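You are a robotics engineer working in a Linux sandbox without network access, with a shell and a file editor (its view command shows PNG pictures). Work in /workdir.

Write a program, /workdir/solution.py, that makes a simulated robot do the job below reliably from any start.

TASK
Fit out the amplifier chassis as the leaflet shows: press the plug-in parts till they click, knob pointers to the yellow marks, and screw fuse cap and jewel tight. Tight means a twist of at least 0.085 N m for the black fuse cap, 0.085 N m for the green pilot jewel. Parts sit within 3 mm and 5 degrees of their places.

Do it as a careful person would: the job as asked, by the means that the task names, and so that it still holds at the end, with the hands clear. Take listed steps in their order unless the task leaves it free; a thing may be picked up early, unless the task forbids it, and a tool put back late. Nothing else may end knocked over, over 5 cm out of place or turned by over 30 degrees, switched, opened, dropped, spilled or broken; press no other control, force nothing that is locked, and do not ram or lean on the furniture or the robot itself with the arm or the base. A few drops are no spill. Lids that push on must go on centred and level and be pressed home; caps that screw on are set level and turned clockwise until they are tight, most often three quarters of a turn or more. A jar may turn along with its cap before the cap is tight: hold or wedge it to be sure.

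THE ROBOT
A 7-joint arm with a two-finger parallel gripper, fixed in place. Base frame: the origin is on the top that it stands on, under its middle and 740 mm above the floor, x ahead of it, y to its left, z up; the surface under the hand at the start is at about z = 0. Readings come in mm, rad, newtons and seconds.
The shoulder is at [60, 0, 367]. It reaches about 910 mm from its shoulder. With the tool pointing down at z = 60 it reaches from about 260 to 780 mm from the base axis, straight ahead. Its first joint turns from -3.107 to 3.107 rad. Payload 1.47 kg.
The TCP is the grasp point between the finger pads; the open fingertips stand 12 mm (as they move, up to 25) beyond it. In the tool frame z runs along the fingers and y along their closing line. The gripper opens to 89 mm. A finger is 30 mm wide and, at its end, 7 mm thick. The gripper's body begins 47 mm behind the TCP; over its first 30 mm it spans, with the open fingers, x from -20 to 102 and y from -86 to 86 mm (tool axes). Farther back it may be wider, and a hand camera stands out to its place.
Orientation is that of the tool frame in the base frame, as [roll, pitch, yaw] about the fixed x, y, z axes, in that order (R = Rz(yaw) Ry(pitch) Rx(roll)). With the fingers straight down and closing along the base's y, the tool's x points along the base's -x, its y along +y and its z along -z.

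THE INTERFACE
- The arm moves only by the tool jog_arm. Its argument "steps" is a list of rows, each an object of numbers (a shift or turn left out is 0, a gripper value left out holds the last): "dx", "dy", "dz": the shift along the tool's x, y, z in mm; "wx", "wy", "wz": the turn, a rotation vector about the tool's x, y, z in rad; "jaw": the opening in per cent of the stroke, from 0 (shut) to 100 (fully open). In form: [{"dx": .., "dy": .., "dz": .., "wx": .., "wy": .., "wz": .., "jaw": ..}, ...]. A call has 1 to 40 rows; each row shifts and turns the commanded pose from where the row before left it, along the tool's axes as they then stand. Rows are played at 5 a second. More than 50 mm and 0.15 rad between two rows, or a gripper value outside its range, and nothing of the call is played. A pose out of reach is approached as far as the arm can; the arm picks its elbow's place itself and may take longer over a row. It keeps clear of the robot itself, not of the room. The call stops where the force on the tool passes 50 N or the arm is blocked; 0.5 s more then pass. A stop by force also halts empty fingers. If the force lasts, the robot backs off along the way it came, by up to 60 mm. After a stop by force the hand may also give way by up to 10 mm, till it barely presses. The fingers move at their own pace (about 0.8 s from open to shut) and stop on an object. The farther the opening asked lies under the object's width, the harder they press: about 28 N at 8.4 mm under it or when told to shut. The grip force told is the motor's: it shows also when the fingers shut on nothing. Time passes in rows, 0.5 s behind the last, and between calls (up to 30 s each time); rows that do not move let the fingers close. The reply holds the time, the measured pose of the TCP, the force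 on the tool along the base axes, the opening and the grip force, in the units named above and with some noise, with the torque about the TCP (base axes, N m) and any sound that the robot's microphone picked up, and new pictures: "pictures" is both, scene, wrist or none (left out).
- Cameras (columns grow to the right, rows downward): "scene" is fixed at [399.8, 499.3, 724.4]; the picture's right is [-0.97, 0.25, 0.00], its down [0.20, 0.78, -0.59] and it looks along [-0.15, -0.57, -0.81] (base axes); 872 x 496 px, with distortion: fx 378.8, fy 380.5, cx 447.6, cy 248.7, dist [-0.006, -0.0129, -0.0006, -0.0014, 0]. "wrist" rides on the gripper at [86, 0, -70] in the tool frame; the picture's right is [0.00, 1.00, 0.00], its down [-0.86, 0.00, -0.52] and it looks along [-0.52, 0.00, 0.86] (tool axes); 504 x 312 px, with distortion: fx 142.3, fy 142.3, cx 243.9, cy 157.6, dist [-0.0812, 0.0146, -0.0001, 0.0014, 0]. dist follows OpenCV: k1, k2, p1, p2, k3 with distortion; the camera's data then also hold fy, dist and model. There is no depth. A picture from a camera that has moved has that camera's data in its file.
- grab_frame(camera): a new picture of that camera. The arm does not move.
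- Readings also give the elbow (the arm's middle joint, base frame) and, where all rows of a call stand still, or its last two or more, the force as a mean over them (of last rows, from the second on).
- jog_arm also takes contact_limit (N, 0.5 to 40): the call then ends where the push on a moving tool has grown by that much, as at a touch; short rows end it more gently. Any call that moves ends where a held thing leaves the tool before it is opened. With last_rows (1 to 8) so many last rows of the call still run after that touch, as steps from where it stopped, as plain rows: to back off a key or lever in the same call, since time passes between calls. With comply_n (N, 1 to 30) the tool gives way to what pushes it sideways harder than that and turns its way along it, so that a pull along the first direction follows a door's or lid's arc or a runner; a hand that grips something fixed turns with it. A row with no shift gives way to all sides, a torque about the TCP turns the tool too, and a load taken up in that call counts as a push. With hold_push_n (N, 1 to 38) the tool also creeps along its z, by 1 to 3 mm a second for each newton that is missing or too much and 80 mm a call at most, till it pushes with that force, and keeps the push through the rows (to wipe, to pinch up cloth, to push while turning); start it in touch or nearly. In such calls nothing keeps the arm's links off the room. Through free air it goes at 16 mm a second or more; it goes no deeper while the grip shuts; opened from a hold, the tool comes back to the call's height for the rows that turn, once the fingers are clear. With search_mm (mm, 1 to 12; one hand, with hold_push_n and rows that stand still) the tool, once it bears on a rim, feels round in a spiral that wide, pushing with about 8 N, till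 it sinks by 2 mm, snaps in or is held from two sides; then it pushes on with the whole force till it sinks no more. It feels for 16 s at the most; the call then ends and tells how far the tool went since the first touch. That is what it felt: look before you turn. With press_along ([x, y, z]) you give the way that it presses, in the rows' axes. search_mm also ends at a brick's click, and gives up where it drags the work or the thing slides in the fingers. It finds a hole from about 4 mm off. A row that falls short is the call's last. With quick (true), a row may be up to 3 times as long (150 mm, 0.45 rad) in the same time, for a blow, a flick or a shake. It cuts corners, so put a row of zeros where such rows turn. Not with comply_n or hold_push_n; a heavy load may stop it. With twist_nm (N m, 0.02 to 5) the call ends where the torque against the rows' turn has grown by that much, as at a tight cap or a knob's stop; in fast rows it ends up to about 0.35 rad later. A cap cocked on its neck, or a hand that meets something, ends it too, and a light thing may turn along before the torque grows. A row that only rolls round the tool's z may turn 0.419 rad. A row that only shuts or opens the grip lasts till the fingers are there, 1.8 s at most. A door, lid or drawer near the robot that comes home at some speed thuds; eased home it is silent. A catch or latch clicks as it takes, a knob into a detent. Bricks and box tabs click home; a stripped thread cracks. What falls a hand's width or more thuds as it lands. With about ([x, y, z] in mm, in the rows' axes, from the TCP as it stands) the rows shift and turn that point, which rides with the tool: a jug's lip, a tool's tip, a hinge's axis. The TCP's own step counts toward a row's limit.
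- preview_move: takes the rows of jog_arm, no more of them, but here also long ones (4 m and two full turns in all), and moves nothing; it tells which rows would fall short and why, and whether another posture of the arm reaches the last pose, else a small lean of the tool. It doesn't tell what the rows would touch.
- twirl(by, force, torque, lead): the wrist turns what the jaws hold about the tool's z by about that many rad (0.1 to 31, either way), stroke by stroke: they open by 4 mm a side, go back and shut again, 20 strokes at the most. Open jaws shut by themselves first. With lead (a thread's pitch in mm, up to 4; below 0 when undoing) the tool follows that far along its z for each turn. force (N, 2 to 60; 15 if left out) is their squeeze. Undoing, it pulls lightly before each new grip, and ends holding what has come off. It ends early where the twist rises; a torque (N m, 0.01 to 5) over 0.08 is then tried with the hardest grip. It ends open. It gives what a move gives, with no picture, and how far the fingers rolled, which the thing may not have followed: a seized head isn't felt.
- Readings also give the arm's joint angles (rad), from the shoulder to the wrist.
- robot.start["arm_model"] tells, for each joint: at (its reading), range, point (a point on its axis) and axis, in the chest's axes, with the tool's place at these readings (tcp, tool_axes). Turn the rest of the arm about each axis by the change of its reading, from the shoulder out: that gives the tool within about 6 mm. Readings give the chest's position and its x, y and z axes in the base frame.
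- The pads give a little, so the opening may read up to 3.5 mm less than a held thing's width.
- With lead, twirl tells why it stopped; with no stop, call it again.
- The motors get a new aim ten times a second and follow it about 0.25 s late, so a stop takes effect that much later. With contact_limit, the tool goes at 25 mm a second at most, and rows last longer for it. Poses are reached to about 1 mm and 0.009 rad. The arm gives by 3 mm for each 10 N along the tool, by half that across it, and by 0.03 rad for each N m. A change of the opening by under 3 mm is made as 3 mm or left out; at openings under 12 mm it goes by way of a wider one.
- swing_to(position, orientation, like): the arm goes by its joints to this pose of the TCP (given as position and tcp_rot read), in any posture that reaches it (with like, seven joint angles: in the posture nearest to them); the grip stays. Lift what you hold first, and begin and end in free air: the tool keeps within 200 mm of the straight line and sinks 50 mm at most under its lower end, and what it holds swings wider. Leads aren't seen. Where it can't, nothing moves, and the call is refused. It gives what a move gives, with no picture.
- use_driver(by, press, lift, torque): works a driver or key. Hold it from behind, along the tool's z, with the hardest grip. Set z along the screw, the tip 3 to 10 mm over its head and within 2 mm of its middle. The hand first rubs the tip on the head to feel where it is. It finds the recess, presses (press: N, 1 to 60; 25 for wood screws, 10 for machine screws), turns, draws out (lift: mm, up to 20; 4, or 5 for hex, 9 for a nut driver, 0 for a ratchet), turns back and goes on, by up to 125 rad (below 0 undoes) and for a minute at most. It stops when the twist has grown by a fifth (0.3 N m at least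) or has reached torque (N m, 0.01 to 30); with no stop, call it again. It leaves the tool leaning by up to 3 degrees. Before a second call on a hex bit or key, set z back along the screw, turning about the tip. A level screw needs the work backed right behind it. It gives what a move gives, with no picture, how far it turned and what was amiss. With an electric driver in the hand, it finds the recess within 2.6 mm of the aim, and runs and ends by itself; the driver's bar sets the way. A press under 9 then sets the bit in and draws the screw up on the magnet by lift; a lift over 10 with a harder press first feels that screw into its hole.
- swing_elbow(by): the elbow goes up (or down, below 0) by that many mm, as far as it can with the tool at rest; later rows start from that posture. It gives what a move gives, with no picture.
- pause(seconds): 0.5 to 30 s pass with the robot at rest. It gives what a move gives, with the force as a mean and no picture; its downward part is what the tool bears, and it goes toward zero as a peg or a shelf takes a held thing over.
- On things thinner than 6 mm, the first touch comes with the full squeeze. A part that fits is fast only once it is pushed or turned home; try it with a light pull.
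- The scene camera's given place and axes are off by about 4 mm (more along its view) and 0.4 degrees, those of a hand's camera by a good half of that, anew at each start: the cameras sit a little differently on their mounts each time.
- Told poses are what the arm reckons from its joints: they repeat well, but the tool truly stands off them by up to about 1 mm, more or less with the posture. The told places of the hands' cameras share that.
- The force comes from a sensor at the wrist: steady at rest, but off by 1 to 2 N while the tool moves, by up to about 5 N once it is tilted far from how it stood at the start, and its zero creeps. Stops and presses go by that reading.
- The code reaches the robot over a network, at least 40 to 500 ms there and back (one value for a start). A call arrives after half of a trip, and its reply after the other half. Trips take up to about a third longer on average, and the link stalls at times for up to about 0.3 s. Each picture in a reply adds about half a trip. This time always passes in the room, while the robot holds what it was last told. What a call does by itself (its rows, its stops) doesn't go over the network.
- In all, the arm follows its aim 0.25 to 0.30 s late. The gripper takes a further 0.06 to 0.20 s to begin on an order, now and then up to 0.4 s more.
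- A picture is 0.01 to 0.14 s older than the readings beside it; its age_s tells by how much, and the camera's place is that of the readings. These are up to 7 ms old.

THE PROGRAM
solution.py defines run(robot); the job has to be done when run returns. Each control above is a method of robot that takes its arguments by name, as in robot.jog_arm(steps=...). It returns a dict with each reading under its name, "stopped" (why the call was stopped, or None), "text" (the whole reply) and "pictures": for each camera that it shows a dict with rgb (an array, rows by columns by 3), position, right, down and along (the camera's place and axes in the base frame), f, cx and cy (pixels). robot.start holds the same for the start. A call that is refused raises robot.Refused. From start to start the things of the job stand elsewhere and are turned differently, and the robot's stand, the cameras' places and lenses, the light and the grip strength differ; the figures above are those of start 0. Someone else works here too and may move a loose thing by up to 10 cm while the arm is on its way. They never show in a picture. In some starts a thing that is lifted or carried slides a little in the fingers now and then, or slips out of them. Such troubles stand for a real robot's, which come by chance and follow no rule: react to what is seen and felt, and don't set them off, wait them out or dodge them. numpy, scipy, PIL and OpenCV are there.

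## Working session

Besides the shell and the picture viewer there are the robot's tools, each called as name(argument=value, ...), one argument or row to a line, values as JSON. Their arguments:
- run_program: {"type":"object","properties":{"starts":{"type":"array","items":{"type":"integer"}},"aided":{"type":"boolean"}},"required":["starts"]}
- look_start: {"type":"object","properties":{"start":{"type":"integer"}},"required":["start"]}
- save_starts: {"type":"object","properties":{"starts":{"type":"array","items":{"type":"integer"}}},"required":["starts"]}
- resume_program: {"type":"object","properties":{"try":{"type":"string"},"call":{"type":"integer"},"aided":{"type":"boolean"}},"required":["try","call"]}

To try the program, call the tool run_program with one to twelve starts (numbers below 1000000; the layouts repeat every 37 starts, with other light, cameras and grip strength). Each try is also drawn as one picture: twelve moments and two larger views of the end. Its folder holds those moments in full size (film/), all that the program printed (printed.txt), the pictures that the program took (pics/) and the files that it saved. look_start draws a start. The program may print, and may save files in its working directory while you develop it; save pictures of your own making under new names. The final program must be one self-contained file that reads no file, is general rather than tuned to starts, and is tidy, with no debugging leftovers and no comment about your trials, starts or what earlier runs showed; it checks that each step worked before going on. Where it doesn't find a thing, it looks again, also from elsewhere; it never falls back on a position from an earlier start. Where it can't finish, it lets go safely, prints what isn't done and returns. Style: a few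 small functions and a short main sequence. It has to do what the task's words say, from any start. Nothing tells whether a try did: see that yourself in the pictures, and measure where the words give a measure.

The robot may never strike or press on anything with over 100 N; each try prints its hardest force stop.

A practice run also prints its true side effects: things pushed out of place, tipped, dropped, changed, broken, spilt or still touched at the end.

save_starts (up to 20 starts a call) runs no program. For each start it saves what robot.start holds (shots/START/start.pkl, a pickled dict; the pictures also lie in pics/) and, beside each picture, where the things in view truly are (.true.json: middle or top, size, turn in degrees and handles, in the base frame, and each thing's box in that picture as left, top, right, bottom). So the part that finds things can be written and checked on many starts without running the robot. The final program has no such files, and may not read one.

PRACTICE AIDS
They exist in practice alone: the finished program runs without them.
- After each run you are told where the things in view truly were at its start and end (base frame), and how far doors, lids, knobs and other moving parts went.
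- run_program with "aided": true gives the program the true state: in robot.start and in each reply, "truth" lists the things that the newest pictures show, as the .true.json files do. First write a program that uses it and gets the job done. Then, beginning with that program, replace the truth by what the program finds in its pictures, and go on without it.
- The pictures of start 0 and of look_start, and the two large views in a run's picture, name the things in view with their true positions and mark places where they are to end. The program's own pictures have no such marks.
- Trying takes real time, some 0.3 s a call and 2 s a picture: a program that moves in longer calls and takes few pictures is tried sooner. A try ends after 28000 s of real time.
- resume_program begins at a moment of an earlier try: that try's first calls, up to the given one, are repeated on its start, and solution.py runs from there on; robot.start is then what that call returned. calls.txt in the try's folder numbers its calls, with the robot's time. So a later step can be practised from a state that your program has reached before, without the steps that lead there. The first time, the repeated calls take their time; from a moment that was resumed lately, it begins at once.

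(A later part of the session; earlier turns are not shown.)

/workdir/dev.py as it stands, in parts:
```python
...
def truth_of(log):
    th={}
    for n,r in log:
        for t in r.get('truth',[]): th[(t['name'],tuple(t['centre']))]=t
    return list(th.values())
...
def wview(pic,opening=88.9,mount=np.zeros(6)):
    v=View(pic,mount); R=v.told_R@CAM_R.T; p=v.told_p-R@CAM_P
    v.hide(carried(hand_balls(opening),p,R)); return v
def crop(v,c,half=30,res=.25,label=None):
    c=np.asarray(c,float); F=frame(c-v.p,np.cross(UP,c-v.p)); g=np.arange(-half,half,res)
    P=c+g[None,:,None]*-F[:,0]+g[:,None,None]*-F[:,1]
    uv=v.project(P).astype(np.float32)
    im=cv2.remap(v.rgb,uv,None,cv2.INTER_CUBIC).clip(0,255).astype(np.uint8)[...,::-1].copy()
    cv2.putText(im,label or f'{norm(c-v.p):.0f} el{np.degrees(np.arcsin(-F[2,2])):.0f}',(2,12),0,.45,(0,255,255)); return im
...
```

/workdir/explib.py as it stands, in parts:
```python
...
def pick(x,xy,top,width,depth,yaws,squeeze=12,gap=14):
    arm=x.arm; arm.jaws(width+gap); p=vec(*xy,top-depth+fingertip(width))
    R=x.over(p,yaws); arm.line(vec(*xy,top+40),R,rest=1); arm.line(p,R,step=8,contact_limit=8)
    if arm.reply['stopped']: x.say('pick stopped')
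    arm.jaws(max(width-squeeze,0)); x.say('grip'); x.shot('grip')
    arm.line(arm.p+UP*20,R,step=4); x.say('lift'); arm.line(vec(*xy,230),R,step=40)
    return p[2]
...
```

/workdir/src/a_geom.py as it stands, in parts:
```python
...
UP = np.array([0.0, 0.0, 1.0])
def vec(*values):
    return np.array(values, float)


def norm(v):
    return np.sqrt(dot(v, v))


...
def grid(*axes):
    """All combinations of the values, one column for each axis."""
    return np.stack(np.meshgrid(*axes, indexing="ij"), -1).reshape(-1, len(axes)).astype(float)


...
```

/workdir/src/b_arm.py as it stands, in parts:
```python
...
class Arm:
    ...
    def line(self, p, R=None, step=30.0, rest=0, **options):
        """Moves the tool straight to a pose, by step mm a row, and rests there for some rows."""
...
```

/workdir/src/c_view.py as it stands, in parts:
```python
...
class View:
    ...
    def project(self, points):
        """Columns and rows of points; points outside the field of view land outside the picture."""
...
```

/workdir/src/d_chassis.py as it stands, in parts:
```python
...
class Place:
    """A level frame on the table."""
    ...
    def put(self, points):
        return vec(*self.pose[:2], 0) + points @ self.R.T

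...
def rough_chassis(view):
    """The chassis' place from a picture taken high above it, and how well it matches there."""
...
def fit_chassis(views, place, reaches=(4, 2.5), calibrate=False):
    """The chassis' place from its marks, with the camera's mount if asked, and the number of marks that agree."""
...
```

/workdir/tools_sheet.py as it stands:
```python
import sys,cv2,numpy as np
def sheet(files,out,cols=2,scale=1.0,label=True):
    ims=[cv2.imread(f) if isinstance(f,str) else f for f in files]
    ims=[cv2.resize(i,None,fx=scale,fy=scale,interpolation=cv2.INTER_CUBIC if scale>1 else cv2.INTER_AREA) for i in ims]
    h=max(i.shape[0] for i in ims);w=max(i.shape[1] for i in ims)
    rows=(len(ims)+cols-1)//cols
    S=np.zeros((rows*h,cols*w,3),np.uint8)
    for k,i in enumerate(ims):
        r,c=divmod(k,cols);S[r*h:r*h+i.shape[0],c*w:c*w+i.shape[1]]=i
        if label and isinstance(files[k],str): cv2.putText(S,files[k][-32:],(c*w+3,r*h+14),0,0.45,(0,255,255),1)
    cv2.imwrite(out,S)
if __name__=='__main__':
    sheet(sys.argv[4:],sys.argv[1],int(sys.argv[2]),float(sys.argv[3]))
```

run_program(
  starts=[0,1,2,3,4,5,6,7,8,9,10,11],
  aided=true,
)

```text
start 0: the program ran to its end; ended at 107 s after 75 calls; force stops 0; side effects: none; picture: runs/022_start0/film.png
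truly, at the start (base frame, mm): amplifier chassis middle [365.0, 27.0, 51.0], turned -136.0 degrees; blue filter capacitor middle [212.0, -226.0, 49.0], turned -74.0 degrees; blue filter capacitor middle [137.0, -250.0, 49.0], turned 139.0 degrees; black-based output valve middle [289.0, -251.0, 53.0], turned -135.0 degrees; black-based output valve middle [249.0, -291.0, 53.0], turned -135.0 degrees; brown-based rectifier valve middle [113.0, -371.0, 18.0], turned 167.0 degrees; preamp valve middle [833.0, 123.0, 11.0], turned -180.0 degrees; screening can middle [786.0, 172.0, 14.0], turned -55.0 degrees; preamp valve middle [642.0, 192.0, 41.0], turned -135.0 degrees; screening can middle [667.0, 164.0, 32.0], turned 175.0 degrees; preamp valve middle [602.0, 152.0, 41.0], turned -135.0 degrees; screening can middle [651.0, 89.0, 32.0], turned -162.0 degrees; cream pointer knob middle [639.0, 276.0, 28.0], turned -100.0 degrees; cream pointer knob middle [543.0, 174.0, 28.0], turned 95.0 degrees; cream pointer knob middle [556.0, 401.0, 10.0], turned -133.0 degrees; cream pointer knob middle [516.0, 308.0, 12.0], turned 41.0 degrees
truly, at the end (base frame, mm): amplifier chassis middle [365.0, 27.0, 51.0], turned -136.0 degrees; blue filter capacitor middle [212.0, -226.0, 49.0], turned -74.0 degrees; blue filter capacitor middle [137.0, -250.0, 49.0], turned 139.0 degrees; brown-based rectifier valve middle [113.0, -371.0, 18.0], turned 167.0 degrees; preamp valve middle [833.0, 123.0, 11.0], turned -180.0 degrees; screening can middle [786.0, 172.0, 14.0], turned -55.0 degrees; preamp valve middle [642.0, 192.0, 41.0], turned -135.0 degrees; screening can middle [667.0, 164.0, 32.0], turned 175.0 degrees; preamp valve middle [602.0, 152.0, 41.0], turned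 -135.0 degrees; screening can middle [651.0, 89.0, 32.0], turned -162.0 degrees; cream pointer knob middle [639.0, 276.0, 28.0], turned -100.0 degrees; cream pointer knob middle [543.0, 174.0, 28.0], turned 95.0 degrees; cream pointer knob middle [556.0, 401.0, 10.0], turned -133.0 degrees; cream pointer knob middle [516.0, 308.0, 12.0], turned 41.0 degrees; red link plug middle [201.0, -163.0, 24.0], turned -135.0 degrees; black fuse cap middle [65.0, -282.0, 11.0], turned -178.0 degrees
chassis [364.5259, 28.1676, 3.915] 82 [-0.6201, -0.2778, -3.1503, 0.0016, -0.0022, -0.0024]
[0, 0, 0, 0, 0, 0, 0, 0, 0, 70, 0, 0, 0, 0, 0, 0, 0, 0, 0, 0] 3

start 1: the program ran to its end; ended at 87 s after 74 calls; force stops 0; side effects: none; picture: runs/022_start1/film.png
truly, at the start (base frame, mm): amplifier chassis middle [258.0, 82.0, 51.0], turned -93.0 degrees; blue filter capacitor middle [318.0, -173.0, 49.0], turned -90.0 degrees; blue filter capacitor middle [399.0, -357.0, 31.0], turned -90.0 degrees; white cartridge fuse middle [197.0, -173.0, 21.0], turned -90.0 degrees; black-based output valve middle [382.0, -173.0, 53.0], turned -90.0 degrees; black-based output valve middle [382.0, -230.0, 53.0], turned -90.0 degrees; brown-based rectifier valve middle [297.0, -400.0, 18.0], turned -113.0 degrees; preamp valve middle [464.0, 467.0, 10.0], turned 57.0 degrees; screening can middle [440.0, 422.0, 14.0], turned 167.0 degrees; preamp valve middle [318.0, 390.0, 41.0], turned -90.0 degrees; screening can middle [382.0, 390.0, 50.0], turned -90.0 degrees; preamp valve middle [318.0, 333.0, 41.0], turned -90.0 degrees; screening can middle [382.0, 333.0, 50.0], turned -90.0 degrees; cream pointer knob middle [257.0, 447.0, 28.0], turned -55.0 degrees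; cream pointer knob middle [276.0, 310.0, 28.0], turned -82.0 degrees; cream pointer knob middle [130.0, 374.0, 10.0], turned 134.0 degrees
truly, at the end (base frame, mm): amplifier chassis middle [258.0, 82.0, 51.0], turned -93.0 degrees; blue filter capacitor middle [318.0, -173.0, 49.0], turned -90.0 degrees; blue filter capacitor middle [399.0, -357.0, 31.0], turned -90.0 degrees; white cartridge fuse middle [197.0, -173.0, 21.0], turned -90.0 degrees; black-based output valve middle [382.0, -173.0, 53.0], turned -90.0 degrees; black-based output valve middle [382.0, -230.0, 53.0], turned -90.0 degrees; brown-based rectifier valve middle [297.0, -400.0, 18.0], turned -113.0 degrees; preamp valve middle [464.0, 467.0, 10.0], turned 57.0 degrees; screening can middle [440.0, 422.0, 14.0], turned 167.0 degrees; preamp valve middle [318.0, 390.0, 41.0], turned -90.0 degrees; screening can middle [382.0, 390.0, 50.0], turned -90.0 degrees; preamp valve middle [318.0, 333.0, 41.0], turned -90.0 degrees; screening can middle [382.0, 333.0, 50.0], turned -90.0 degrees; cream pointer knob middle [257.0, 447.0, 28.0], turned -55.0 degrees; cream pointer knob middle [276.0, 310.0, 28.0], turned -82.0 degrees; cream pointer knob middle [130.0, 374.0, 10.0], turned 134.0 degrees
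chassis3 no view 0
chassis [255.8912, 81.3844, 4.653] 61 [-0.2262, -1.0873, -0.7518, 0.0006, 0.0007, 0.0048]
[0, 0, 0, 0, 0, 0, 0, 0, 0, 0, 0, 0, 0, 0, 0, 0, 0, 0, 0, 0] 3

start 2: the program ran to its end; ended at 111 s after 75 calls; force stops 0; side effects: none; picture: runs/022_start2/film.png
truly, at the start (base frame, mm): amplifier chassis middle [318.0, -64.0, 51.0], turned -135.0 degrees; blue filter capacitor middle [189.0, -261.0, 49.0], turned 54.0 degrees; blue filter capacitor middle [95.0, -461.0, 31.0], turned 17.0 degrees; black-based output valve middle [218.0, -322.0, 53.0], turned -135.0 degrees; black-based output valve middle [178.0, -362.0, 53.0], turned -135.0 degrees; brown-based rectifier valve middle [-5.0, -405.0, 18.0], turned -24.0 degrees; preamp valve middle [755.0, 109.0, 11.0], turned -94.0 degrees; screening can middle [657.0, 144.0, 32.0], turned 108.0 degrees; preamp valve middle [571.0, 122.0, 41.0], turned -135.0 degrees; screening can middle [614.0, 103.0, 32.0], turned 94.0 degrees; preamp valve middle [496.0, 52.0, 11.0], turned 133.0 degrees; screening can middle [553.0, 5.0, 28.0], turned -151.0 degrees; cream pointer knob middle [569.0, 205.0, 28.0], turned -100.0 degrees; cream pointer knob middle [488.0, 124.0, 28.0], turned -155.0 degrees; cream pointer knob middle [499.0, 231.0, 28.0], turned -29.0 degrees; cream pointer knob middle [399.0, 206.0, 10.0], turned -25.0 degrees
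truly, at the end (base frame, mm): amplifier chassis middle [318.0, -64.0, 51.0], turned -135.0 degrees; blue filter capacitor middle [189.0, -261.0, 49.0], turned 54.0 degrees; blue filter capacitor middle [95.0, -461.0, 31.0], turned 17.0 degrees; black-based output valve middle [218.0, -322.0, 53.0], turned -135.0 degrees; black-based output valve middle [178.0, -362.0, 53.0], turned -135.0 degrees; brown-based rectifier valve middle [-5.0, -405.0, 18.0], turned -24.0 degrees; preamp valve middle [755.0, 109.0, 11.0], turned -94.0 degrees; screening can middle [657.0, 144.0, 32.0], turned 108.0 degrees; preamp valve middle [571.0, 122.0, 41.0], turned -135.0 degrees; screening can middle [614.0, 103.0, 32.0], turned 94.0 degrees; preamp valve middle [496.0, 52.0, 11.0], turned 133.0 degrees; screening can middle [553.0, 5.0, 28.0], turned -151.0 degrees; cream pointer knob middle [569.0, 205.0, 28.0], turned -100.0 degrees; cream pointer knob middle [488.0, 124.0, 28.0], turned -155.0 degrees; cream pointer knob middle [499.0, 231.0, 28.0], turned -29.0 degrees; cream pointer knob middle [399.0, 206.0, 10.0], turned -25.0 degrees
chassis3 no view 0
chassis [316.5765, -62.0798, 3.924] 64 [0.85, 3.3496, -2.1202, 0.0031, -0.0047, 0.0017]
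[0, 0, 0, 0, 0, 0, 0, 0, 0, 0, 0, 0, 0, 0, 0, 0, 0, 0, 0, 0] 3

start 3: the program ran to its end; ended at 93 s after 75 calls; force stops 0; side effects: none; picture: runs/022_start3/film.png
truly, at the start (base frame, mm): amplifier chassis middle [346.0, -110.0, 51.0], turned -133.0 degrees; blue filter capacitor middle [174.0, -263.0, 49.0], turned -97.0 degrees; blue filter capacitor middle [78.0, -451.0, 31.0], turned -57.0 degrees; white cartridge fuse middle [88.0, -191.0, 21.0], turned -135.0 degrees; black-based output valve middle [218.0, -322.0, 53.0], turned -135.0 degrees; black-based output valve middle [178.0, -362.0, 53.0], turned -135.0 degrees; brown-based rectifier valve middle [138.0, -402.0, 56.0], turned -135.0 degrees; preamp valve middle [612.0, 162.0, 41.0], turned -135.0 degrees; screening can middle [675.0, 174.0, 14.0], turned 65.0 degrees; preamp valve middle [571.0, 122.0, 41.0], turned -135.0 degrees; screening can middle [601.0, 88.0, 32.0], turned 6.0 degrees; preamp valve middle [531.0, 81.0, 41.0], turned -135.0 degrees; screening can middle [576.0, 36.0, 50.0], turned -135.0 degrees; cream pointer knob middle [569.0, 205.0, 28.0], turned -100.0 degrees; cream pointer knob middle [488.0, 124.0, 28.0], turned -155.0 degrees; cream pointer knob middle [530.0, 309.0, 10.0], turned 97.0 degrees
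truly, at the end (base frame, mm): amplifier chassis middle [346.0, -110.0, 51.0], turned -133.0 degrees; blue filter capacitor middle [174.0, -263.0, 49.0], turned -97.0 degrees; blue filter capacitor middle [78.0, -451.0, 31.0], turned -57.0 degrees; white cartridge fuse middle [88.0, -191.0, 21.0], turned -135.0 degrees; black-based output valve middle [218.0, -322.0, 53.0], turned -135.0 degrees; black-based output valve middle [178.0, -362.0, 53.0], turned -135.0 degrees; brown-based rectifier valve middle [138.0, -402.0, 56.0], turned -135.0 degrees; preamp valve middle [612.0, 162.0, 41.0], turned -135.0 degrees; screening can middle [675.0, 174.0, 14.0], turned 65.0 degrees; preamp valve middle [571.0, 122.0, 41.0], turned -135.0 degrees; screening can middle [601.0, 88.0, 32.0], turned 6.0 degrees; preamp valve middle [531.0, 81.0, 41.0], turned -135.0 degrees; screening can middle [576.0, 36.0, 50.0], turned -135.0 degrees; cream pointer knob middle [569.0, 205.0, 28.0], turned -100.0 degrees; cream pointer knob middle [488.0, 124.0, 28.0], turned -155.0 degrees; cream pointer knob middle [530.0, 309.0, 10.0], turned 97.0 degrees
chassis [438.3112, -12.4748, 3.9512] 9 [-0.8153, -0.1914, -0.8247, 0.0049, 0.0014, 0.0021]
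[0, 0, 0, 0, 0, 0, 0, 0, 0, 0, 0, 0, 0, 70, 0, 0, 0, 0, 0, 0] 3

start 4: the program ran to its end; ended at 104 s after 74 calls; force stops 0; side effects: none; picture: runs/022_start4/film.png
truly, at the start (base frame, mm): amplifier chassis middle [270.0, 280.0, 51.0], turned -90.0 degrees; blue filter capacitor middle [325.0, 39.0, 49.0], turned 28.0 degrees; blue filter capacitor middle [384.0, -170.0, 31.0], turned -90.0 degrees; white cartridge fuse middle [197.0, 27.0, 21.0], turned -90.0 degrees; black-based output valve middle [413.0, 104.0, 16.0], turned -78.0 degrees; black-based output valve middle [382.0, -30.0, 53.0], turned -90.0 degrees; brown-based rectifier valve middle [382.0, -87.0, 56.0], turned -90.0 degrees; preamp valve middle [431.0, 585.0, 11.0], turned 90.0 degrees; screening can middle [431.0, 717.0, 14.0], turned 11.0 degrees; preamp valve middle [331.0, 487.0, 11.0], turned -16.0 degrees; screening can middle [382.0, 590.0, 50.0], turned -90.0 degrees; preamp valve middle [318.0, 533.0, 41.0], turned -90.0 degrees; screening can middle [382.0, 533.0, 50.0], turned -90.0 degrees; cream pointer knob middle [257.0, 647.0, 28.0], turned -55.0 degrees; cream pointer knob middle [225.0, 508.0, 28.0], turned -161.0 degrees; cream pointer knob middle [142.0, 645.0, 10.0], turned -121.0 degrees
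truly, at the end (base frame, mm): amplifier chassis middle [270.0, 280.0, 51.0], turned -90.0 degrees; blue filter capacitor middle [325.0, 39.0, 49.0], turned 28.0 degrees; blue filter capacitor middle [384.0, -170.0, 31.0], turned -90.0 degrees; black-based output valve middle [413.0, 104.0, 16.0], turned -78.0 degrees; black-based output valve middle [382.0, -30.0, 53.0], turned -90.0 degrees; brown-based rectifier valve middle [382.0, -87.0, 56.0], turned -90.0 degrees; preamp valve middle [431.0, 585.0, 11.0], turned 90.0 degrees; screening can middle [431.0, 717.0, 14.0], turned 11.0 degrees; preamp valve middle [331.0, 487.0, 11.0], turned -16.0 degrees; screening can middle [382.0, 590.0, 50.0], turned -90.0 degrees; preamp valve middle [318.0, 533.0, 41.0], turned -90.0 degrees; screening can middle [382.0, 533.0, 50.0], turned -90.0 degrees; cream pointer knob middle [257.0, 647.0, 28.0], turned -55.0 degrees; cream pointer knob middle [225.0, 508.0, 28.0], turned -161.0 degrees; cream pointer knob middle [142.0, 645.0, 10.0], turned -121.0 degrees; cream pointer knob middle [104.0, 576.0, 12.0], turned 98.0 degrees
chassis [269.1654, 280.2891, 4.7142] 88 [0.4993, 0.1195, 3.4366, -0.0043, 0.0022, 0.0024]
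[0, 0, 0, 0, 0, 0, 0, 0, 0, 0, 0, 0, 0, 0, 0, 0, 0, 0, 0, 0] 3

start 5: the program ran to its end; ended at 97 s after 76 calls; force stops 0; side effects: none; picture: runs/022_start5/film.png
truly, at the start (base frame, mm): amplifier chassis middle [270.0, 180.0, 51.0], turned -90.0 degrees; blue filter capacitor middle [332.0, -125.0, 49.0], turned 143.0 degrees; blue filter capacitor middle [251.0, -200.0, 49.0], turned 61.0 degrees; white cartridge fuse middle [197.0, -73.0, 21.0], turned -90.0 degrees; black-based output valve middle [413.0, 1.0, 16.0], turned -67.0 degrees; black-based output valve middle [382.0, -130.0, 53.0], turned -90.0 degrees; brown-based rectifier valve middle [398.0, -243.0, 18.0], turned -121.0 degrees; preamp valve middle [454.0, 506.0, 11.0], turned -147.0 degrees; screening can middle [449.0, 610.0, 14.0], turned 41.0 degrees; preamp valve middle [318.0, 490.0, 41.0], turned -90.0 degrees; screening can middle [382.0, 490.0, 50.0], turned -90.0 degrees; preamp valve middle [348.0, 390.0, 11.0], turned -12.0 degrees; screening can middle [403.0, 408.0, 32.0], turned 73.0 degrees; cream pointer knob middle [257.0, 547.0, 28.0], turned -55.0 degrees; cream pointer knob middle [244.0, 422.0, 28.0], turned 104.0 degrees; cream pointer knob middle [115.0, 550.0, 12.0], turned -10.0 degrees
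truly, at the end (base frame, mm): amplifier chassis middle [270.0, 180.0, 51.0], turned -90.0 degrees; blue filter capacitor middle [332.0, -125.0, 49.0], turned 143.0 degrees; blue filter capacitor middle [251.0, -200.0, 49.0], turned 61.0 degrees; white cartridge fuse middle [197.0, -73.0, 21.0], turned -90.0 degrees; black-based output valve middle [413.0, 1.0, 16.0], turned -67.0 degrees; black-based output valve middle [382.0, -130.0, 53.0], turned -90.0 degrees; brown-based rectifier valve middle [398.0, -243.0, 18.0], turned -121.0 degrees; preamp valve middle [454.0, 506.0, 11.0], turned -147.0 degrees; screening can middle [449.0, 610.0, 14.0], turned 41.0 degrees; preamp valve middle [318.0, 490.0, 41.0], turned -90.0 degrees; screening can middle [382.0, 490.0, 50.0], turned -90.0 degrees; preamp valve middle [348.0, 390.0, 11.0], turned -12.0 degrees; screening can middle [403.0, 408.0, 32.0], turned 73.0 degrees; cream pointer knob middle [257.0, 547.0, 28.0], turned -55.0 degrees; cream pointer knob middle [244.0, 422.0, 28.0], turned 104.0 degrees; cream pointer knob middle [115.0, 550.0, 12.0], turned -10.0 degrees
chassis [269.4042, 178.5931, 4.7111] 83 [1.0119, 2.4182, 3.34, -0.0004, -0.0033, -0.0011]
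[0, 0, 0, 0, 0, 0, 0, 0, 0, 70, 0, 0, 0, 0, 0, 0, 0, 0, 0, 0] 3

start 6: the program ran to its end; ended at 114 s after 75 calls; force stops 0; side effects: none; picture: runs/022_start6/film.png
truly, at the start (base frame, mm): amplifier chassis middle [312.0, 175.0, 51.0], turned -87.0 degrees; blue filter capacitor middle [308.0, -56.0, 49.0], turned -33.0 degrees; blue filter capacitor middle [240.0, -281.0, 31.0], turned 150.0 degrees; white cartridge fuse middle [197.0, -73.0, 21.0], turned -90.0 degrees; black-based output valve middle [382.0, -73.0, 53.0], turned -90.0 degrees; black-based output valve middle [382.0, -130.0, 53.0], turned -90.0 degrees; brown-based rectifier valve middle [320.0, -272.0, 18.0], turned -113.0 degrees; preamp valve middle [449.0, 465.0, 11.0], turned 29.0 degrees; screening can middle [476.0, 641.0, 14.0], turned 26.0 degrees; preamp valve middle [318.0, 490.0, 41.0], turned -90.0 degrees; screening can middle [382.0, 490.0, 50.0], turned -90.0 degrees; preamp valve middle [318.0, 433.0, 41.0], turned -90.0 degrees; screening can middle [382.0, 433.0, 50.0], turned -90.0 degrees; cream pointer knob middle [257.0, 547.0, 28.0], turned -55.0 degrees; cream pointer knob middle [215.0, 489.0, 28.0], turned -47.0 degrees; cream pointer knob middle [125.0, 554.0, 10.0], turned -72.0 degrees
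truly, at the end (base frame, mm): amplifier chassis middle [312.0, 175.0, 51.0], turned -87.0 degrees; blue filter capacitor middle [308.0, -56.0, 49.0], turned -33.0 degrees; black-based output valve middle [382.0, -73.0, 53.0], turned -90.0 degrees; black-based output valve middle [382.0, -130.0, 53.0], turned -90.0 degrees; brown-based rectifier valve middle [320.0, -272.0, 18.0], turned -113.0 degrees; preamp valve middle [449.0, 465.0, 11.0], turned 29.0 degrees; screening can middle [476.0, 641.0, 14.0], turned 26.0 degrees; preamp valve middle [318.0, 490.0, 41.0], turned -90.0 degrees; screening can middle [382.0, 490.0, 50.0], turned -90.0 degrees; preamp valve middle [318.0, 433.0, 41.0], turned -90.0 degrees; screening can middle [382.0, 433.0, 50.0], turned -90.0 degrees; cream pointer knob middle [257.0, 547.0, 28.0], turned -55.0 degrees; cream pointer knob middle [215.0, 489.0, 28.0], turned -47.0 degrees; cream pointer knob middle [125.0, 554.0, 10.0], turned -72.0 degrees; cream pointer knob middle [126.0, 464.0, 10.0], turned 153.0 degrees; small valve block middle [290.0, 490.0, 9.0], turned -90.0 degrees
chassis [311.1243, 176.1195, 4.761] 72 [0.3228, 0.9849, 0.0516, -0.0025, -0.0011, -0.003]
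[0, 0, 0, 0, 0, 0, 0, 0, 0, 0, 0, 0, 0, 0, 0, 0, 0, 0, 0, 0] 3

start 7: the program ran to its end; ended at 123 s after 73 calls; force stops 0; side effects: none; picture: runs/022_start7/film.png
truly, at the start (base frame, mm): amplifier chassis middle [270.0, 280.0, 51.0], turned -90.0 degrees; blue filter capacitor middle [396.0, 35.0, 49.0], turned 96.0 degrees; blue filter capacitor middle [327.0, -134.0, 31.0], turned 169.0 degrees; white cartridge fuse middle [197.0, 27.0, 21.0], turned -90.0 degrees; black-based output valve middle [413.0, 88.0, 16.0], turned 128.0 degrees; black-based output valve middle [382.0, -30.0, 53.0], turned -90.0 degrees; brown-based rectifier valve middle [394.0, -196.0, 18.0], turned -121.0 degrees; preamp valve middle [329.0, 726.0, 11.0], turned 150.0 degrees; screening can middle [390.0, 733.0, 14.0], turned -65.0 degrees; preamp valve middle [318.0, 590.0, 41.0], turned -90.0 degrees; screening can middle [382.0, 590.0, 50.0], turned -90.0 degrees; preamp valve middle [318.0, 533.0, 41.0], turned -90.0 degrees; screening can middle [382.0, 533.0, 50.0], turned -90.0 degrees; cream pointer knob middle [257.0, 647.0, 28.0], turned -55.0 degrees; cream pointer knob middle [257.0, 533.0, 28.0], turned -110.0 degrees; cream pointer knob middle [139.0, 637.0, 10.0], turned -7.0 degrees
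truly, at the end (base frame, mm): amplifier chassis middle [270.0, 280.0, 51.0], turned -90.0 degrees; blue filter capacitor middle [396.0, 35.0, 49.0], turned 96.0 degrees; blue filter capacitor middle [327.0, -134.0, 31.0], turned 169.0 degrees; white cartridge fuse middle [197.0, 27.0, 21.0], turned -90.0 degrees; black-based output valve middle [413.0, 88.0, 16.0], turned 128.0 degrees; black-based output valve middle [382.0, -30.0, 53.0], turned -90.0 degrees; brown-based rectifier valve middle [394.0, -196.0, 18.0], turned -121.0 degrees; preamp valve middle [329.0, 726.0, 11.0], turned 150.0 degrees; screening can middle [390.0, 733.0, 14.0], turned -65.0 degrees; preamp valve middle [318.0, 590.0, 41.0], turned -90.0 degrees; screening can middle [382.0, 590.0, 50.0], turned -90.0 degrees; preamp valve middle [318.0, 533.0, 41.0], turned -90.0 degrees; screening can middle [382.0, 533.0, 50.0], turned -90.0 degrees; cream pointer knob middle [257.0, 647.0, 28.0], turned -55.0 degrees; cream pointer knob middle [257.0, 533.0, 28.0], turned -110.0 degrees; cream pointer knob middle [139.0, 637.0, 10.0], turned -7.0 degrees
chassis [270.5076, 280.3447, 4.7124] 86 [0.5594, 0.359, 2.2333, -0.0009, 0.0036, 0.001]
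[0, 0, 0, 0, 0, 0, 0, 0, 0, 0, 0, 0, 0, 0, 0, 0, 0, 0, 0, 0] 3

start 8: the program ran to its end; ended at 112 s after 74 calls; force stops 0; side effects: none; picture: runs/022_start8/film.png
truly, at the start (base frame, mm): amplifier chassis middle [292.0, 72.0, 51.0], turned -95.0 degrees; blue filter capacitor middle [314.0, -221.0, 49.0], turned 134.0 degrees; blue filter capacitor middle [257.0, -362.0, 31.0], turned 42.0 degrees; white cartridge fuse middle [197.0, -173.0, 21.0], turned -90.0 degrees; black-based output valve middle [382.0, -173.0, 53.0], turned -90.0 degrees; black-based output valve middle [382.0, -230.0, 53.0], turned -90.0 degrees; brown-based rectifier valve middle [393.0, -353.0, 18.0], turned -103.0 degrees; preamp valve middle [342.0, 494.0, 11.0], turned -12.0 degrees; screening can middle [464.0, 395.0, 14.0], turned -31.0 degrees; preamp valve middle [318.0, 390.0, 41.0], turned -90.0 degrees; screening can middle [382.0, 390.0, 50.0], turned -90.0 degrees; preamp valve middle [318.0, 333.0, 41.0], turned -90.0 degrees; screening can middle [382.0, 333.0, 50.0], turned -90.0 degrees; cream pointer knob middle [257.0, 447.0, 28.0], turned -55.0 degrees; cream pointer knob middle [253.0, 309.0, 28.0], turned -73.0 degrees; cream pointer knob middle [115.0, 404.0, 10.0], turned 175.0 degrees
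truly, at the end (base frame, mm): amplifier chassis middle [292.0, 72.0, 51.0], turned -95.0 degrees; blue filter capacitor middle [314.0, -221.0, 49.0], turned 134.0 degrees; blue filter capacitor middle [257.0, -362.0, 31.0], turned 42.0 degrees; white cartridge fuse middle [197.0, -173.0, 21.0], turned -90.0 degrees; black-based output valve middle [382.0, -173.0, 53.0], turned -90.0 degrees; black-based output valve middle [382.0, -230.0, 53.0], turned -90.0 degrees; brown-based rectifier valve middle [393.0, -353.0, 18.0], turned -103.0 degrees; preamp valve middle [342.0, 494.0, 11.0], turned -12.0 degrees; screening can middle [464.0, 395.0, 14.0], turned -31.0 degrees; preamp valve middle [318.0, 390.0, 41.0], turned -90.0 degrees; screening can middle [382.0, 390.0, 50.0], turned -90.0 degrees; preamp valve middle [318.0, 333.0, 41.0], turned -90.0 degrees; screening can middle [382.0, 333.0, 50.0], turned -90.0 degrees; cream pointer knob middle [257.0, 447.0, 28.0], turned -55.0 degrees; cream pointer knob middle [253.0, 309.0, 28.0], turned -73.0 degrees; cream pointer knob middle [115.0, 404.0, 10.0], turned 175.0 degrees
chassis [290.4705, 70.8915, 4.6247] 82 [-0.1282, 0.4631, -0.1095, 0.0003, 0.002, 0.0006]
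side1_0 no free way for the arm
side-1_0 no free way for the arm
[70, 0, 0, 0, 0, 0, 0, 0, 0, 0, 0, 0, 0, 0, 0, 0, 0, 0, 0, 0] 5

start 9: the program ran to its end; ended at 85 s after 70 calls; force stops 0; side effects: none; picture: runs/022_start9/film.png
truly, at the start (base frame, mm): amplifier chassis middle [270.0, 180.0, 51.0], turned -90.0 degrees; blue filter capacitor middle [335.0, -149.0, 49.0], turned 90.0 degrees; blue filter capacitor middle [388.0, -258.0, 31.0], turned -41.0 degrees; black-based output valve middle [382.0, -73.0, 53.0], turned -90.0 degrees; black-based output valve middle [382.0, -130.0, 53.0], turned -90.0 degrees; brown-based rectifier valve middle [285.0, -278.0, 18.0], turned -95.0 degrees; preamp valve middle [413.0, 612.0, 11.0], turned 31.0 degrees; screening can middle [465.0, 542.0, 14.0], turned 0.0 degrees; preamp valve middle [318.0, 490.0, 41.0], turned -90.0 degrees; screening can middle [334.0, 386.0, 14.0], turned -90.0 degrees; preamp valve middle [400.0, 379.0, 11.0], turned -140.0 degrees; screening can middle [391.0, 449.0, 32.0], turned -163.0 degrees; cream pointer knob middle [257.0, 547.0, 28.0], turned -55.0 degrees; cream pointer knob middle [171.0, 412.0, 28.0], turned 97.0 degrees; cream pointer knob middle [115.0, 566.0, 10.0], turned -13.0 degrees; cream pointer knob middle [132.0, 505.0, 10.0], turned -43.0 degrees
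truly, at the end (base frame, mm): amplifier chassis middle [270.0, 180.0, 51.0], turned -90.0 degrees; blue filter capacitor middle [335.0, -149.0, 49.0], turned 90.0 degrees; white cartridge fuse middle [197.0, -73.0, 21.0], turned -90.0 degrees; brown-based rectifier valve middle [285.0, -278.0, 18.0], turned -95.0 degrees; preamp valve middle [413.0, 612.0, 11.0], turned 31.0 degrees; screening can middle [465.0, 542.0, 14.0], turned 0.0 degrees; preamp valve middle [318.0, 490.0, 41.0], turned -90.0 degrees; screening can middle [334.0, 386.0, 14.0], turned -90.0 degrees; preamp valve middle [400.0, 379.0, 11.0], turned -140.0 degrees; screening can middle [391.0, 449.0, 32.0], turned -163.0 degrees; cream pointer knob middle [257.0, 547.0, 28.0], turned -55.0 degrees; cream pointer knob middle [171.0, 412.0, 28.0], turned 97.0 degrees; cream pointer knob middle [115.0, 566.0, 10.0], turned -13.0 degrees; cream pointer knob middle [132.0, 505.0, 10.0], turned -43.0 degrees; red link plug middle [257.0, -73.0, 24.0], turned -90.0 degrees; black fuse cap middle [274.0, -149.0, 29.0], turned -38.0 degrees
chassis [270.3353, 180.5326, 4.7098] 75 [1.4569, 0.3377, 1.5473, -0.0016, -0.0007, -0.002]
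[0, 0, 0, 0, 0, 0, 0, 0, 0, 70, 0, 0, 0, 0, 0, 0, 0, 0, 0, 0] 3

start 10: the program ran to its end; ended at 113 s after 78 calls; force stops 0; side effects: none; picture: runs/022_start10/film.png
truly, at the start (base frame, mm): amplifier chassis middle [245.0, 175.0, 51.0], turned -95.0 degrees; blue filter capacitor middle [307.0, -126.0, 49.0], turned 53.0 degrees; blue filter capacitor middle [409.0, -252.0, 31.0], turned 121.0 degrees; white cartridge fuse middle [197.0, -73.0, 21.0], turned -90.0 degrees; black-based output valve middle [382.0, -73.0, 53.0], turned -90.0 degrees; black-based output valve middle [382.0, -130.0, 53.0], turned -90.0 degrees; brown-based rectifier valve middle [272.0, -298.0, 18.0], turned -19.0 degrees; preamp valve middle [443.0, 605.0, 11.0], turned 31.0 degrees; screening can middle [385.0, 631.0, 14.0], turned 32.0 degrees; preamp valve middle [318.0, 490.0, 41.0], turned -90.0 degrees; screening can middle [382.0, 490.0, 50.0], turned -90.0 degrees; preamp valve middle [318.0, 433.0, 41.0], turned -90.0 degrees; screening can middle [422.0, 391.0, 14.0], turned -48.0 degrees; cream pointer knob middle [257.0, 547.0, 28.0], turned -55.0 degrees; cream pointer knob middle [177.0, 408.0, 28.0], turned -30.0 degrees; cream pointer knob middle [101.0, 444.0, 10.0], turned -49.0 degrees
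truly, at the end (base frame, mm): amplifier chassis middle [245.0, 175.0, 51.0], turned -95.0 degrees; blue filter capacitor middle [307.0, -126.0, 49.0], turned 53.0 degrees; blue filter capacitor middle [409.0, -252.0, 31.0], turned 121.0 degrees; white cartridge fuse middle [197.0, -73.0, 21.0], turned -90.0 degrees; black-based output valve middle [382.0, -73.0, 53.0], turned -90.0 degrees; black-based output valve middle [382.0, -130.0, 53.0], turned -90.0 degrees; brown-based rectifier valve middle [272.0, -298.0, 18.0], turned -19.0 degrees; preamp valve middle [443.0, 605.0, 11.0], turned 31.0 degrees; screening can middle [385.0, 631.0, 14.0], turned 32.0 degrees; preamp valve middle [318.0, 490.0, 41.0], turned -90.0 degrees; screening can middle [382.0, 490.0, 50.0], turned -90.0 degrees; preamp valve middle [318.0, 433.0, 41.0], turned -90.0 degrees; screening can middle [422.0, 391.0, 14.0], turned -48.0 degrees; cream pointer knob middle [257.0, 547.0, 28.0], turned -55.0 degrees; cream pointer knob middle [177.0, 408.0, 28.0], turned -30.0 degrees; cream pointer knob middle [101.0, 444.0, 10.0], turned -49.0 degrees
chassis [245.2274, 175.5249, 4.6256] 80 [1.905, 2.9447, -3.929, -0.003, 0.0012, 0.0062]
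[0, 0, 0, 0, 0, 0, 0, 0, 0, 70, 0, 0, 0, 0, 0, 0, 0, 0, 0, 0] 4

start 11: the program ran to its end; ended at 116 s after 72 calls; force stops 0; side effects: none; picture: runs/022_start11/film.png
truly, at the start (base frame, mm): amplifier chassis middle [270.0, 230.0, 51.0], turned -90.0 degrees; blue filter capacitor middle [336.0, -48.0, 49.0], turned 167.0 degrees; blue filter capacitor middle [354.0, -236.0, 31.0], turned -14.0 degrees; black-based output valve middle [382.0, -23.0, 53.0], turned -90.0 degrees; black-based output valve middle [382.0, -80.0, 53.0], turned -90.0 degrees; brown-based rectifier valve middle [257.0, -238.0, 18.0], turned -164.0 degrees; preamp valve middle [431.0, 575.0, 11.0], turned -97.0 degrees; screening can middle [419.0, 671.0, 14.0], turned 61.0 degrees; preamp valve middle [318.0, 540.0, 41.0], turned -90.0 degrees; screening can middle [392.0, 462.0, 32.0], turned 76.0 degrees; preamp valve middle [318.0, 483.0, 41.0], turned -90.0 degrees; screening can middle [405.0, 403.0, 14.0], turned -31.0 degrees; cream pointer knob middle [257.0, 597.0, 28.0], turned -55.0 degrees; cream pointer knob middle [256.0, 457.0, 28.0], turned -80.0 degrees; cream pointer knob middle [153.0, 514.0, 12.0], turned 86.0 degrees; cream pointer knob middle [153.0, 641.0, 10.0], turned 83.0 degrees
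truly, at the end (base frame, mm): amplifier chassis middle [270.0, 230.0, 51.0], turned -90.0 degrees; blue filter capacitor middle [336.0, -48.0, 49.0], turned 167.0 degrees; blue filter capacitor middle [354.0, -236.0, 31.0], turned -14.0 degrees; white cartridge fuse middle [197.0, -23.0, 21.0], turned -90.0 degrees; black-based output valve middle [382.0, -23.0, 53.0], turned -90.0 degrees; black-based output valve middle [382.0, -80.0, 53.0], turned -90.0 degrees; brown-based rectifier valve middle [257.0, -238.0, 18.0], turned -164.0 degrees; preamp valve middle [431.0, 575.0, 11.0], turned -97.0 degrees; screening can middle [419.0, 671.0, 14.0], turned 61.0 degrees; preamp valve middle [318.0, 540.0, 41.0], turned -90.0 degrees; screening can middle [392.0, 462.0, 32.0], turned 76.0 degrees; preamp valve middle [318.0, 483.0, 41.0], turned -90.0 degrees; screening can middle [405.0, 403.0, 14.0], turned -31.0 degrees; cream pointer knob middle [257.0, 597.0, 28.0], turned -55.0 degrees; cream pointer knob middle [256.0, 457.0, 28.0], turned -80.0 degrees; cream pointer knob middle [153.0, 514.0, 12.0], turned 86.0 degrees
chassis [292.9701, 213.5931, 4.4942] 0 [0.0, 0.0, 0.0, 0.0, 0.0, 0.0]
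[0, 0, 0, 0, 0, 0, 0, 0, 0, 70, 0, 0, 0, 0, 0, 0, 0, 0, 0, 0] 3
```

```bash
cd /workdir; cat > t1.py <<'E'
from dev import *
ims=[]
for s in (3,11,2,10):
    log=pickle.load(open(f'runs/022_start{s}/log.pkl','rb')); v=wview(log[1][1]['pictures']['wrist'])
    pl,sc=rough_chassis(v); print(s,pl.pose,sc); ims.append(v.rgb.astype(np.uint8)[...,::-1].copy())
sheet(ims,'v/a.png',2,1.3)
E
python3 t1.py
```

```text
3 [431.25  -8.95   3.97] 0.39242214
11 [292.97 213.59   4.49] 0.53255594
2 [317.59 -57.89   3.93] 0.73892623
10 [245.3  171.28   4.63] 0.5285818
```

View /workdir/v/a.png

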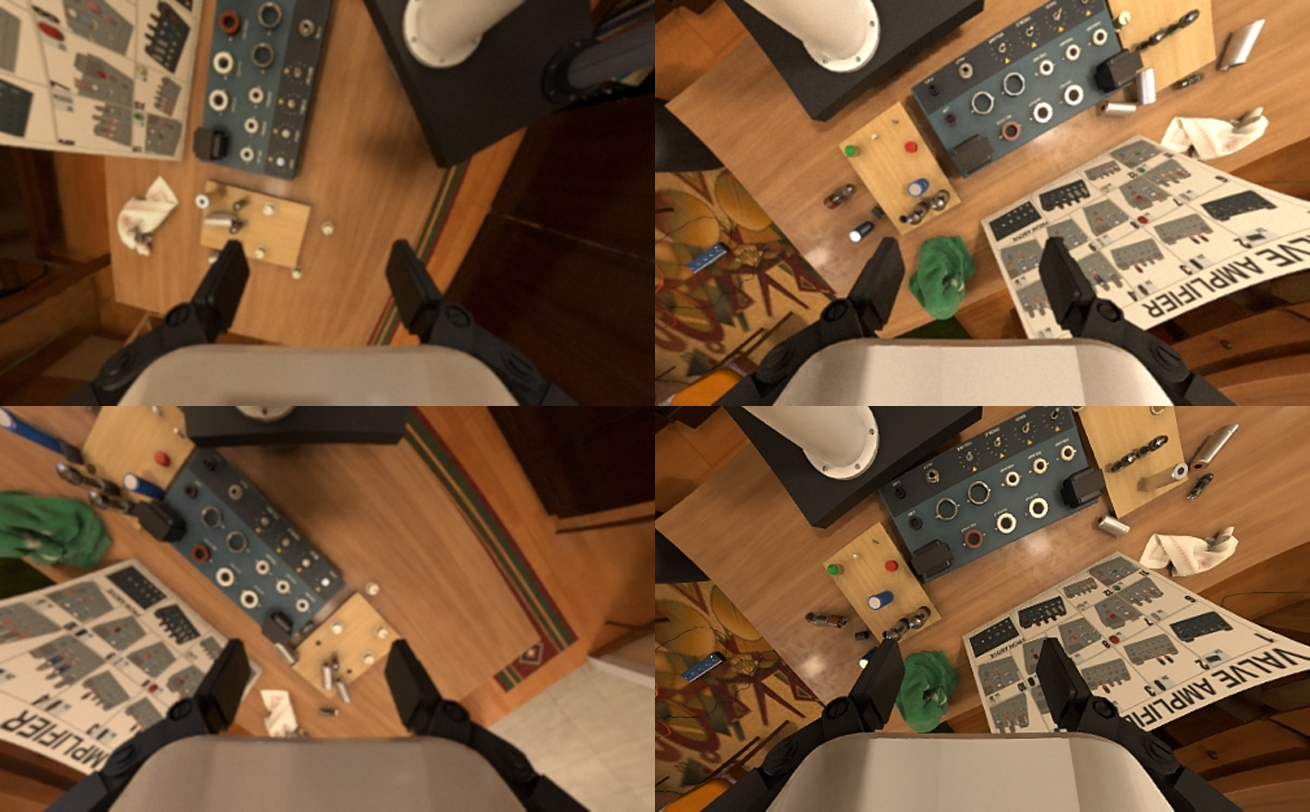

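```bash
cd /workdir; cat > t1.py <<'E'
from dev import *
ims=[]
for s in (0,4,5,9):
    log=pickle.load(open(f'runs/022_start{s}/log.pkl','rb'))
    V=[wview(r['pictures']['wrist'],mount=log[-1][1]['mount']) for n,r in log if n!='start']
    T=truth_of(log); print(s,len(T))
    T=sorted([t for t in T if not any(w in t['name'] for w in('chassis','block','cloth','leaflet'))],key=lambda t:t['name'])
    for t in T:
        c=vec(*t['centre']); ok=[v for v in V if v.pick(v.clear,v.project(c+grid([-15,15],[-15,15],[0]))).min()>.99]
        v=min(ok,key=lambda v:norm(v.p-c)); ims.append(crop(v,c,55,.8,f"{t['name'].split()[-2][:4]} {t['name'].split()[-1][:4]} {t['tilt']}"))
sheet(ims,'v/a.png',13,1)
E
python3 t1.py
```

```text
0 17
4 17
5 16
9 17
```

View /workdir/v/a.png

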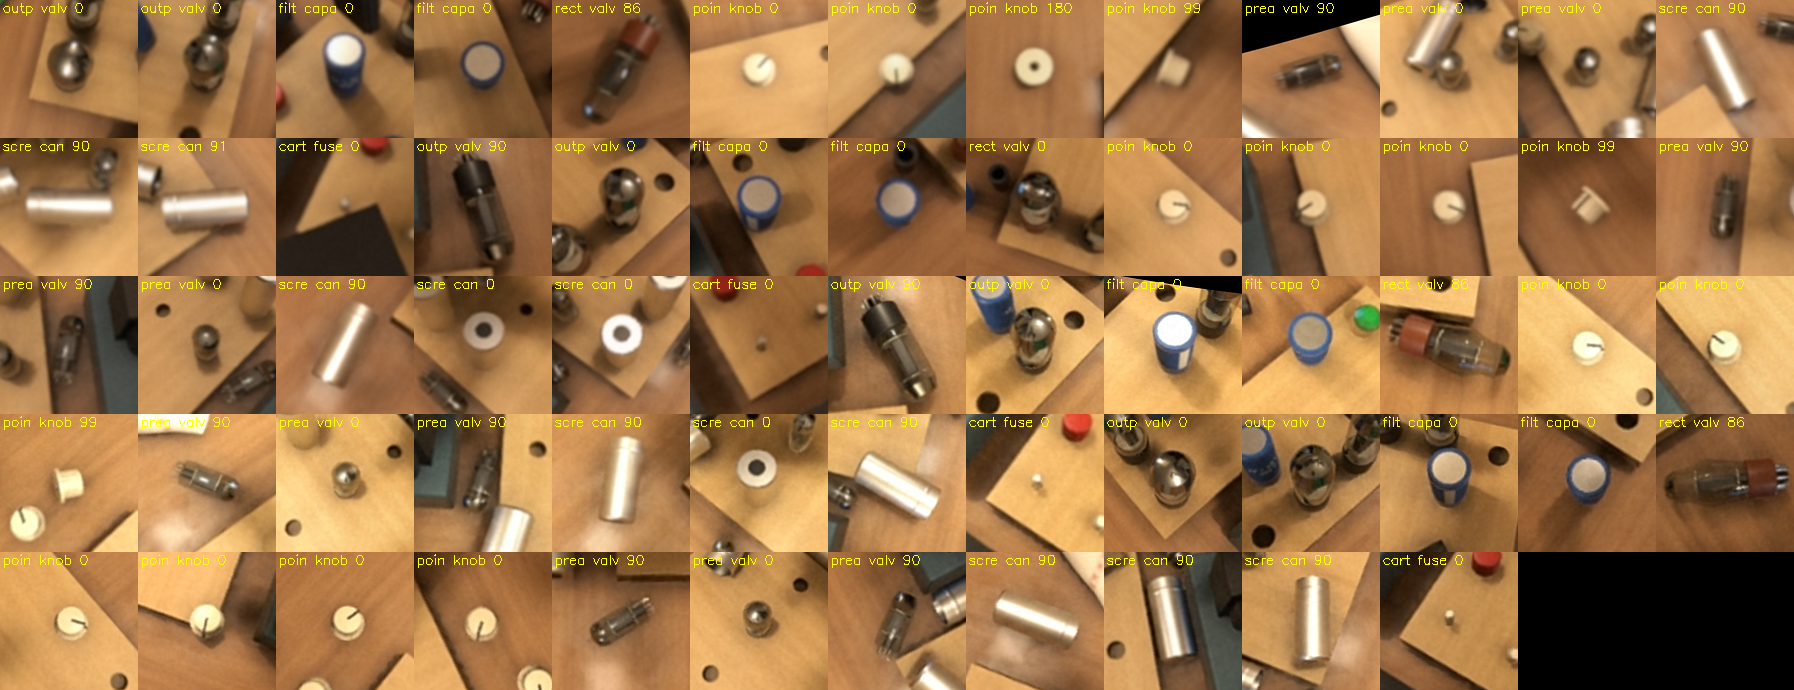

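```bash
cd /workdir; cat >> dev.py <<'E'
def load(s,run='022'):
    log=pickle.load(open(f'runs/{run}_start{s}/log.pkl','rb'))
    V=[wview(r['pictures']['wrist'],r['tool'][2],mount=log[-1][1]['mount']) for n,r in log if n!='start']
    T=truth_of(log); c=[t for t in T if 'chassis' in t['name']][0]
    ch=fit_chassis(V[:5],Place(*c['centre'][:2],np.radians(c['yaw'])),(9,4,2.5))[0]
    return V,ch,T
GOOD=[0,1,2,4,5,6,7,8,9,10]
E
cat > t1.py <<'E'
from dev import *
for s in GOOD[:6]:
    V,ch,T=load(s); out=[]
    P=ch.put(grid(np.r_[np.arange(-600,-420,10),np.arange(420,600,10)],np.arange(-200,200,10),[0]))
    for v in V[5:]:
        px=v.project(P); ok=(v.pick(v.clear,px)>.99)&(norm(P-v.p)<400)
        if ok.sum()<50: continue
        c=np.log(v.pick(v.rgb,px)[ok]+6); out.append(np.median(np.c_[c[:,0]-c[:,1],c[:,1]-c[:,2],c[:,1]],0))
    out=np.array(out); print(s,out.mean(0),out.std(0)*100); print('   ',out[:,2])
E
python3 t1.py
```

```text
0 [0.4  0.5  4.67] [ 2.5   2.25 21.28]
    [4.61 4.44 4.54 4.6  4.51 4.46 4.39 4.33 4.41 4.83 4.87 4.89 4.91 4.93 4.86 4.88 4.87]
1 [0.38 0.55 4.74] [ 2.15  2.54 17.26]
    [4.52 4.54 4.59 4.56 4.62 4.66 4.53 4.53 4.58 4.83 4.93 4.95 4.93 4.9  4.93 4.88 4.88 4.9 ]
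2 [0.42 0.49 4.71] [ 1.67  2.74 12.58]
    [4.7  4.6  4.62 4.61 4.62 4.63 4.6  4.59 4.44 4.87 4.86 4.8  4.87 4.78 4.81 4.81 4.85]
4 [0.41 0.5  4.67] [ 2.08  4.53 11.17]
    [4.54 4.55 4.55 4.55 4.67 4.54 4.66 4.44 4.64 4.73 4.77 4.83 4.81 4.76 4.75 4.78 4.73 4.74]
5 [0.35 0.53 4.99] [1.36 3.06 9.32]
    [4.81 4.9  4.92 4.97 4.93 5.   4.98 4.84 4.88 5.03 5.05 5.04 5.18 5.04 5.1  5.06 5.02 5.06]
6 [0.4  0.54 4.72] [ 1.79  2.2  17.78]
    [4.38 4.58 4.63 4.64 4.62 4.56 4.51 4.48 4.56 4.8  4.94 4.88 4.79 4.91 4.92 4.9  4.88 4.92]
```

```bash
cd /workdir; cat > t1.py <<'E'
from dev import *
import collections, matplotlib
E
python3 t1.py; cat > t1.py <<'E'
from dev import *
import collections
D=collections.defaultdict(list)
def feat(rgb):
    c=np.log(rgb+8); return np.stack([c[...,0]-c[...,1],c[...,1]-c[...,2],c[...,1]],-1)
rng=np.random.default_rng(0)
for s in GOOD:
    V,ch,T=load(s); out=[]
    P=ch.put(grid(np.r_[np.arange(-600,-400,10),np.arange(400,600,10)],np.arange(-200,200,10),[0]))
    ref=np.median(np.concatenate([v.pick(feat(v.rgb),v.project(P))[(v.pick(v.clear,v.project(P))>.99)&(norm(P-v.p)<400)] for v in V]),0)
    B=ch.put(grid(np.r_[np.arange(-360,-260,10),np.arange(260,360,10)],np.arange(-50,80,10),[18]))
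    C=ch.put(grid(np.arange(-185,186,10),np.arange(-95,96,10),[52]))
    for v in V[5:]:
        F=feat(v.rgb)-ref; woody=((np.abs(F[...,0])<.1)&(np.abs(F[...,1])<.12)&(F[...,2]>-.8)&(v.clear>0)).astype(np.float32)
        g=lambda a:cv2.GaussianBlur(a,(0,0),50)
        F[...,2]-=g(woody*F[...,2].astype(np.float32))/(g(woody)+1e-3); F=F.astype(np.float32)
        def add(name,P,far=300):
            px=v.project(P); ok=(v.pick(v.clear,px)>.99)&(norm(P-v.p)<far); D[name].append(v.pick(F,px)[ok])
        add('table',P); add('block',B); add('deck',C)
        for t in T:
            n=t['name'].split()[-2][:4]+t['name'].split()[-1][:4]
            if n in('amplchas',): continue
            c=vec(*t['centre']); r=t['size'][0]/2*.55
            if t['tilt'] in(0,180): c=c+UP*(t['size'][2]/2-1)
            add(n+('^' if t['tilt']==0 else '-'),c+rng.uniform(-r,r,(30,3))*(1,1,0),260)
ims=[]
for k in D:
    X=np.concatenate(D[k]); print(k,len(X),np.median(X,0),1.48*np.median(np.abs(X-np.median(X,0)),0)); X=X[rng.permutation(len(X))[:2500]]
    im=np.full((400,200,3),255,np.uint8); cv2.line(im,(100,0),(100,400),(200,200,200)); cv2.line(im,(0,100),(200,100),(200,200,200)); cv2.line(im,(0,280),(200,280),(200,200,200))
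    for x in X:
        a=int(100+x[0]*150); b=int(100-x[1]*150); c=int(280-x[2]*55); d=int(100+x[1]*150)
        if 0<=a<200 and 0<=b<200: im[b,a]=(0,0,200)
        if 0<=a<200 and 200<=c<400: im[c,a]=(200,0,0)
    cv2.putText(im,k,(2,12),0,.45,(0,0,0)); cv2.rectangle(im,(0,0),(199,399),(0,0,0)); ims.append(im)
sheet(ims,'v/a.png',8,1)
E
python3 t1.py
```

```text
table 51630 [-0.   -0.01  0.02] [0.04 0.05 0.08]
block 19513 [-0.09  0.01  0.23] [0.03 0.06 0.17]
deck 27998 [-0.34 -0.38 -0.41] [0.13 0.07 0.38]
filtcapa^ 3157 [-0.23 -0.3   0.39] [0.05 0.09 0.29]
outpvalv^ 2499 [-0.2  -0.22 -0.28] [0.07 0.12 0.38]
rectvalv- 939 [-0.17 -0.22 -0.46] [0.07 0.11 0.22]
preavalv- 1064 [-0.23 -0.3  -0.36] [0.05 0.07 0.28]
screcan- 1796 [-0.26 -0.34  0.44] [0.09 0.11 0.34]
preavalv^ 3044 [-0.14 -0.1  -0.27] [0.08 0.16 0.39]
poinknob^ 3863 [-0.25 -0.21  0.55] [0.07 0.06 0.17]
poinknob- 301 [-0.22 -0.2   0.5 ] [0.04 0.05 0.19]
cartfuse^ 1177 [-0.17 -0.19  0.2 ] [0.08 0.13 0.35]
screcan^ 1703 [-0.25 -0.33  0.29] [0.06 0.06 0.52]
linkplug^ 150 [ 0.76 -0.16 -0.72] [0.22 0.11 0.14]
outpvalv- 269 [-0.19 -0.23 -0.5 ] [0.06 0.1  0.29]
rectvalv^ 115 [-0.19 -0.17 -0.37] [0.11 0.16 0.31]Traceback (most recent call last):
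  File "/workdir/t1.py", line 2, in <module>
    import collections, matplotlib
ModuleNotFoundError: No module named 'matplotlib'
```

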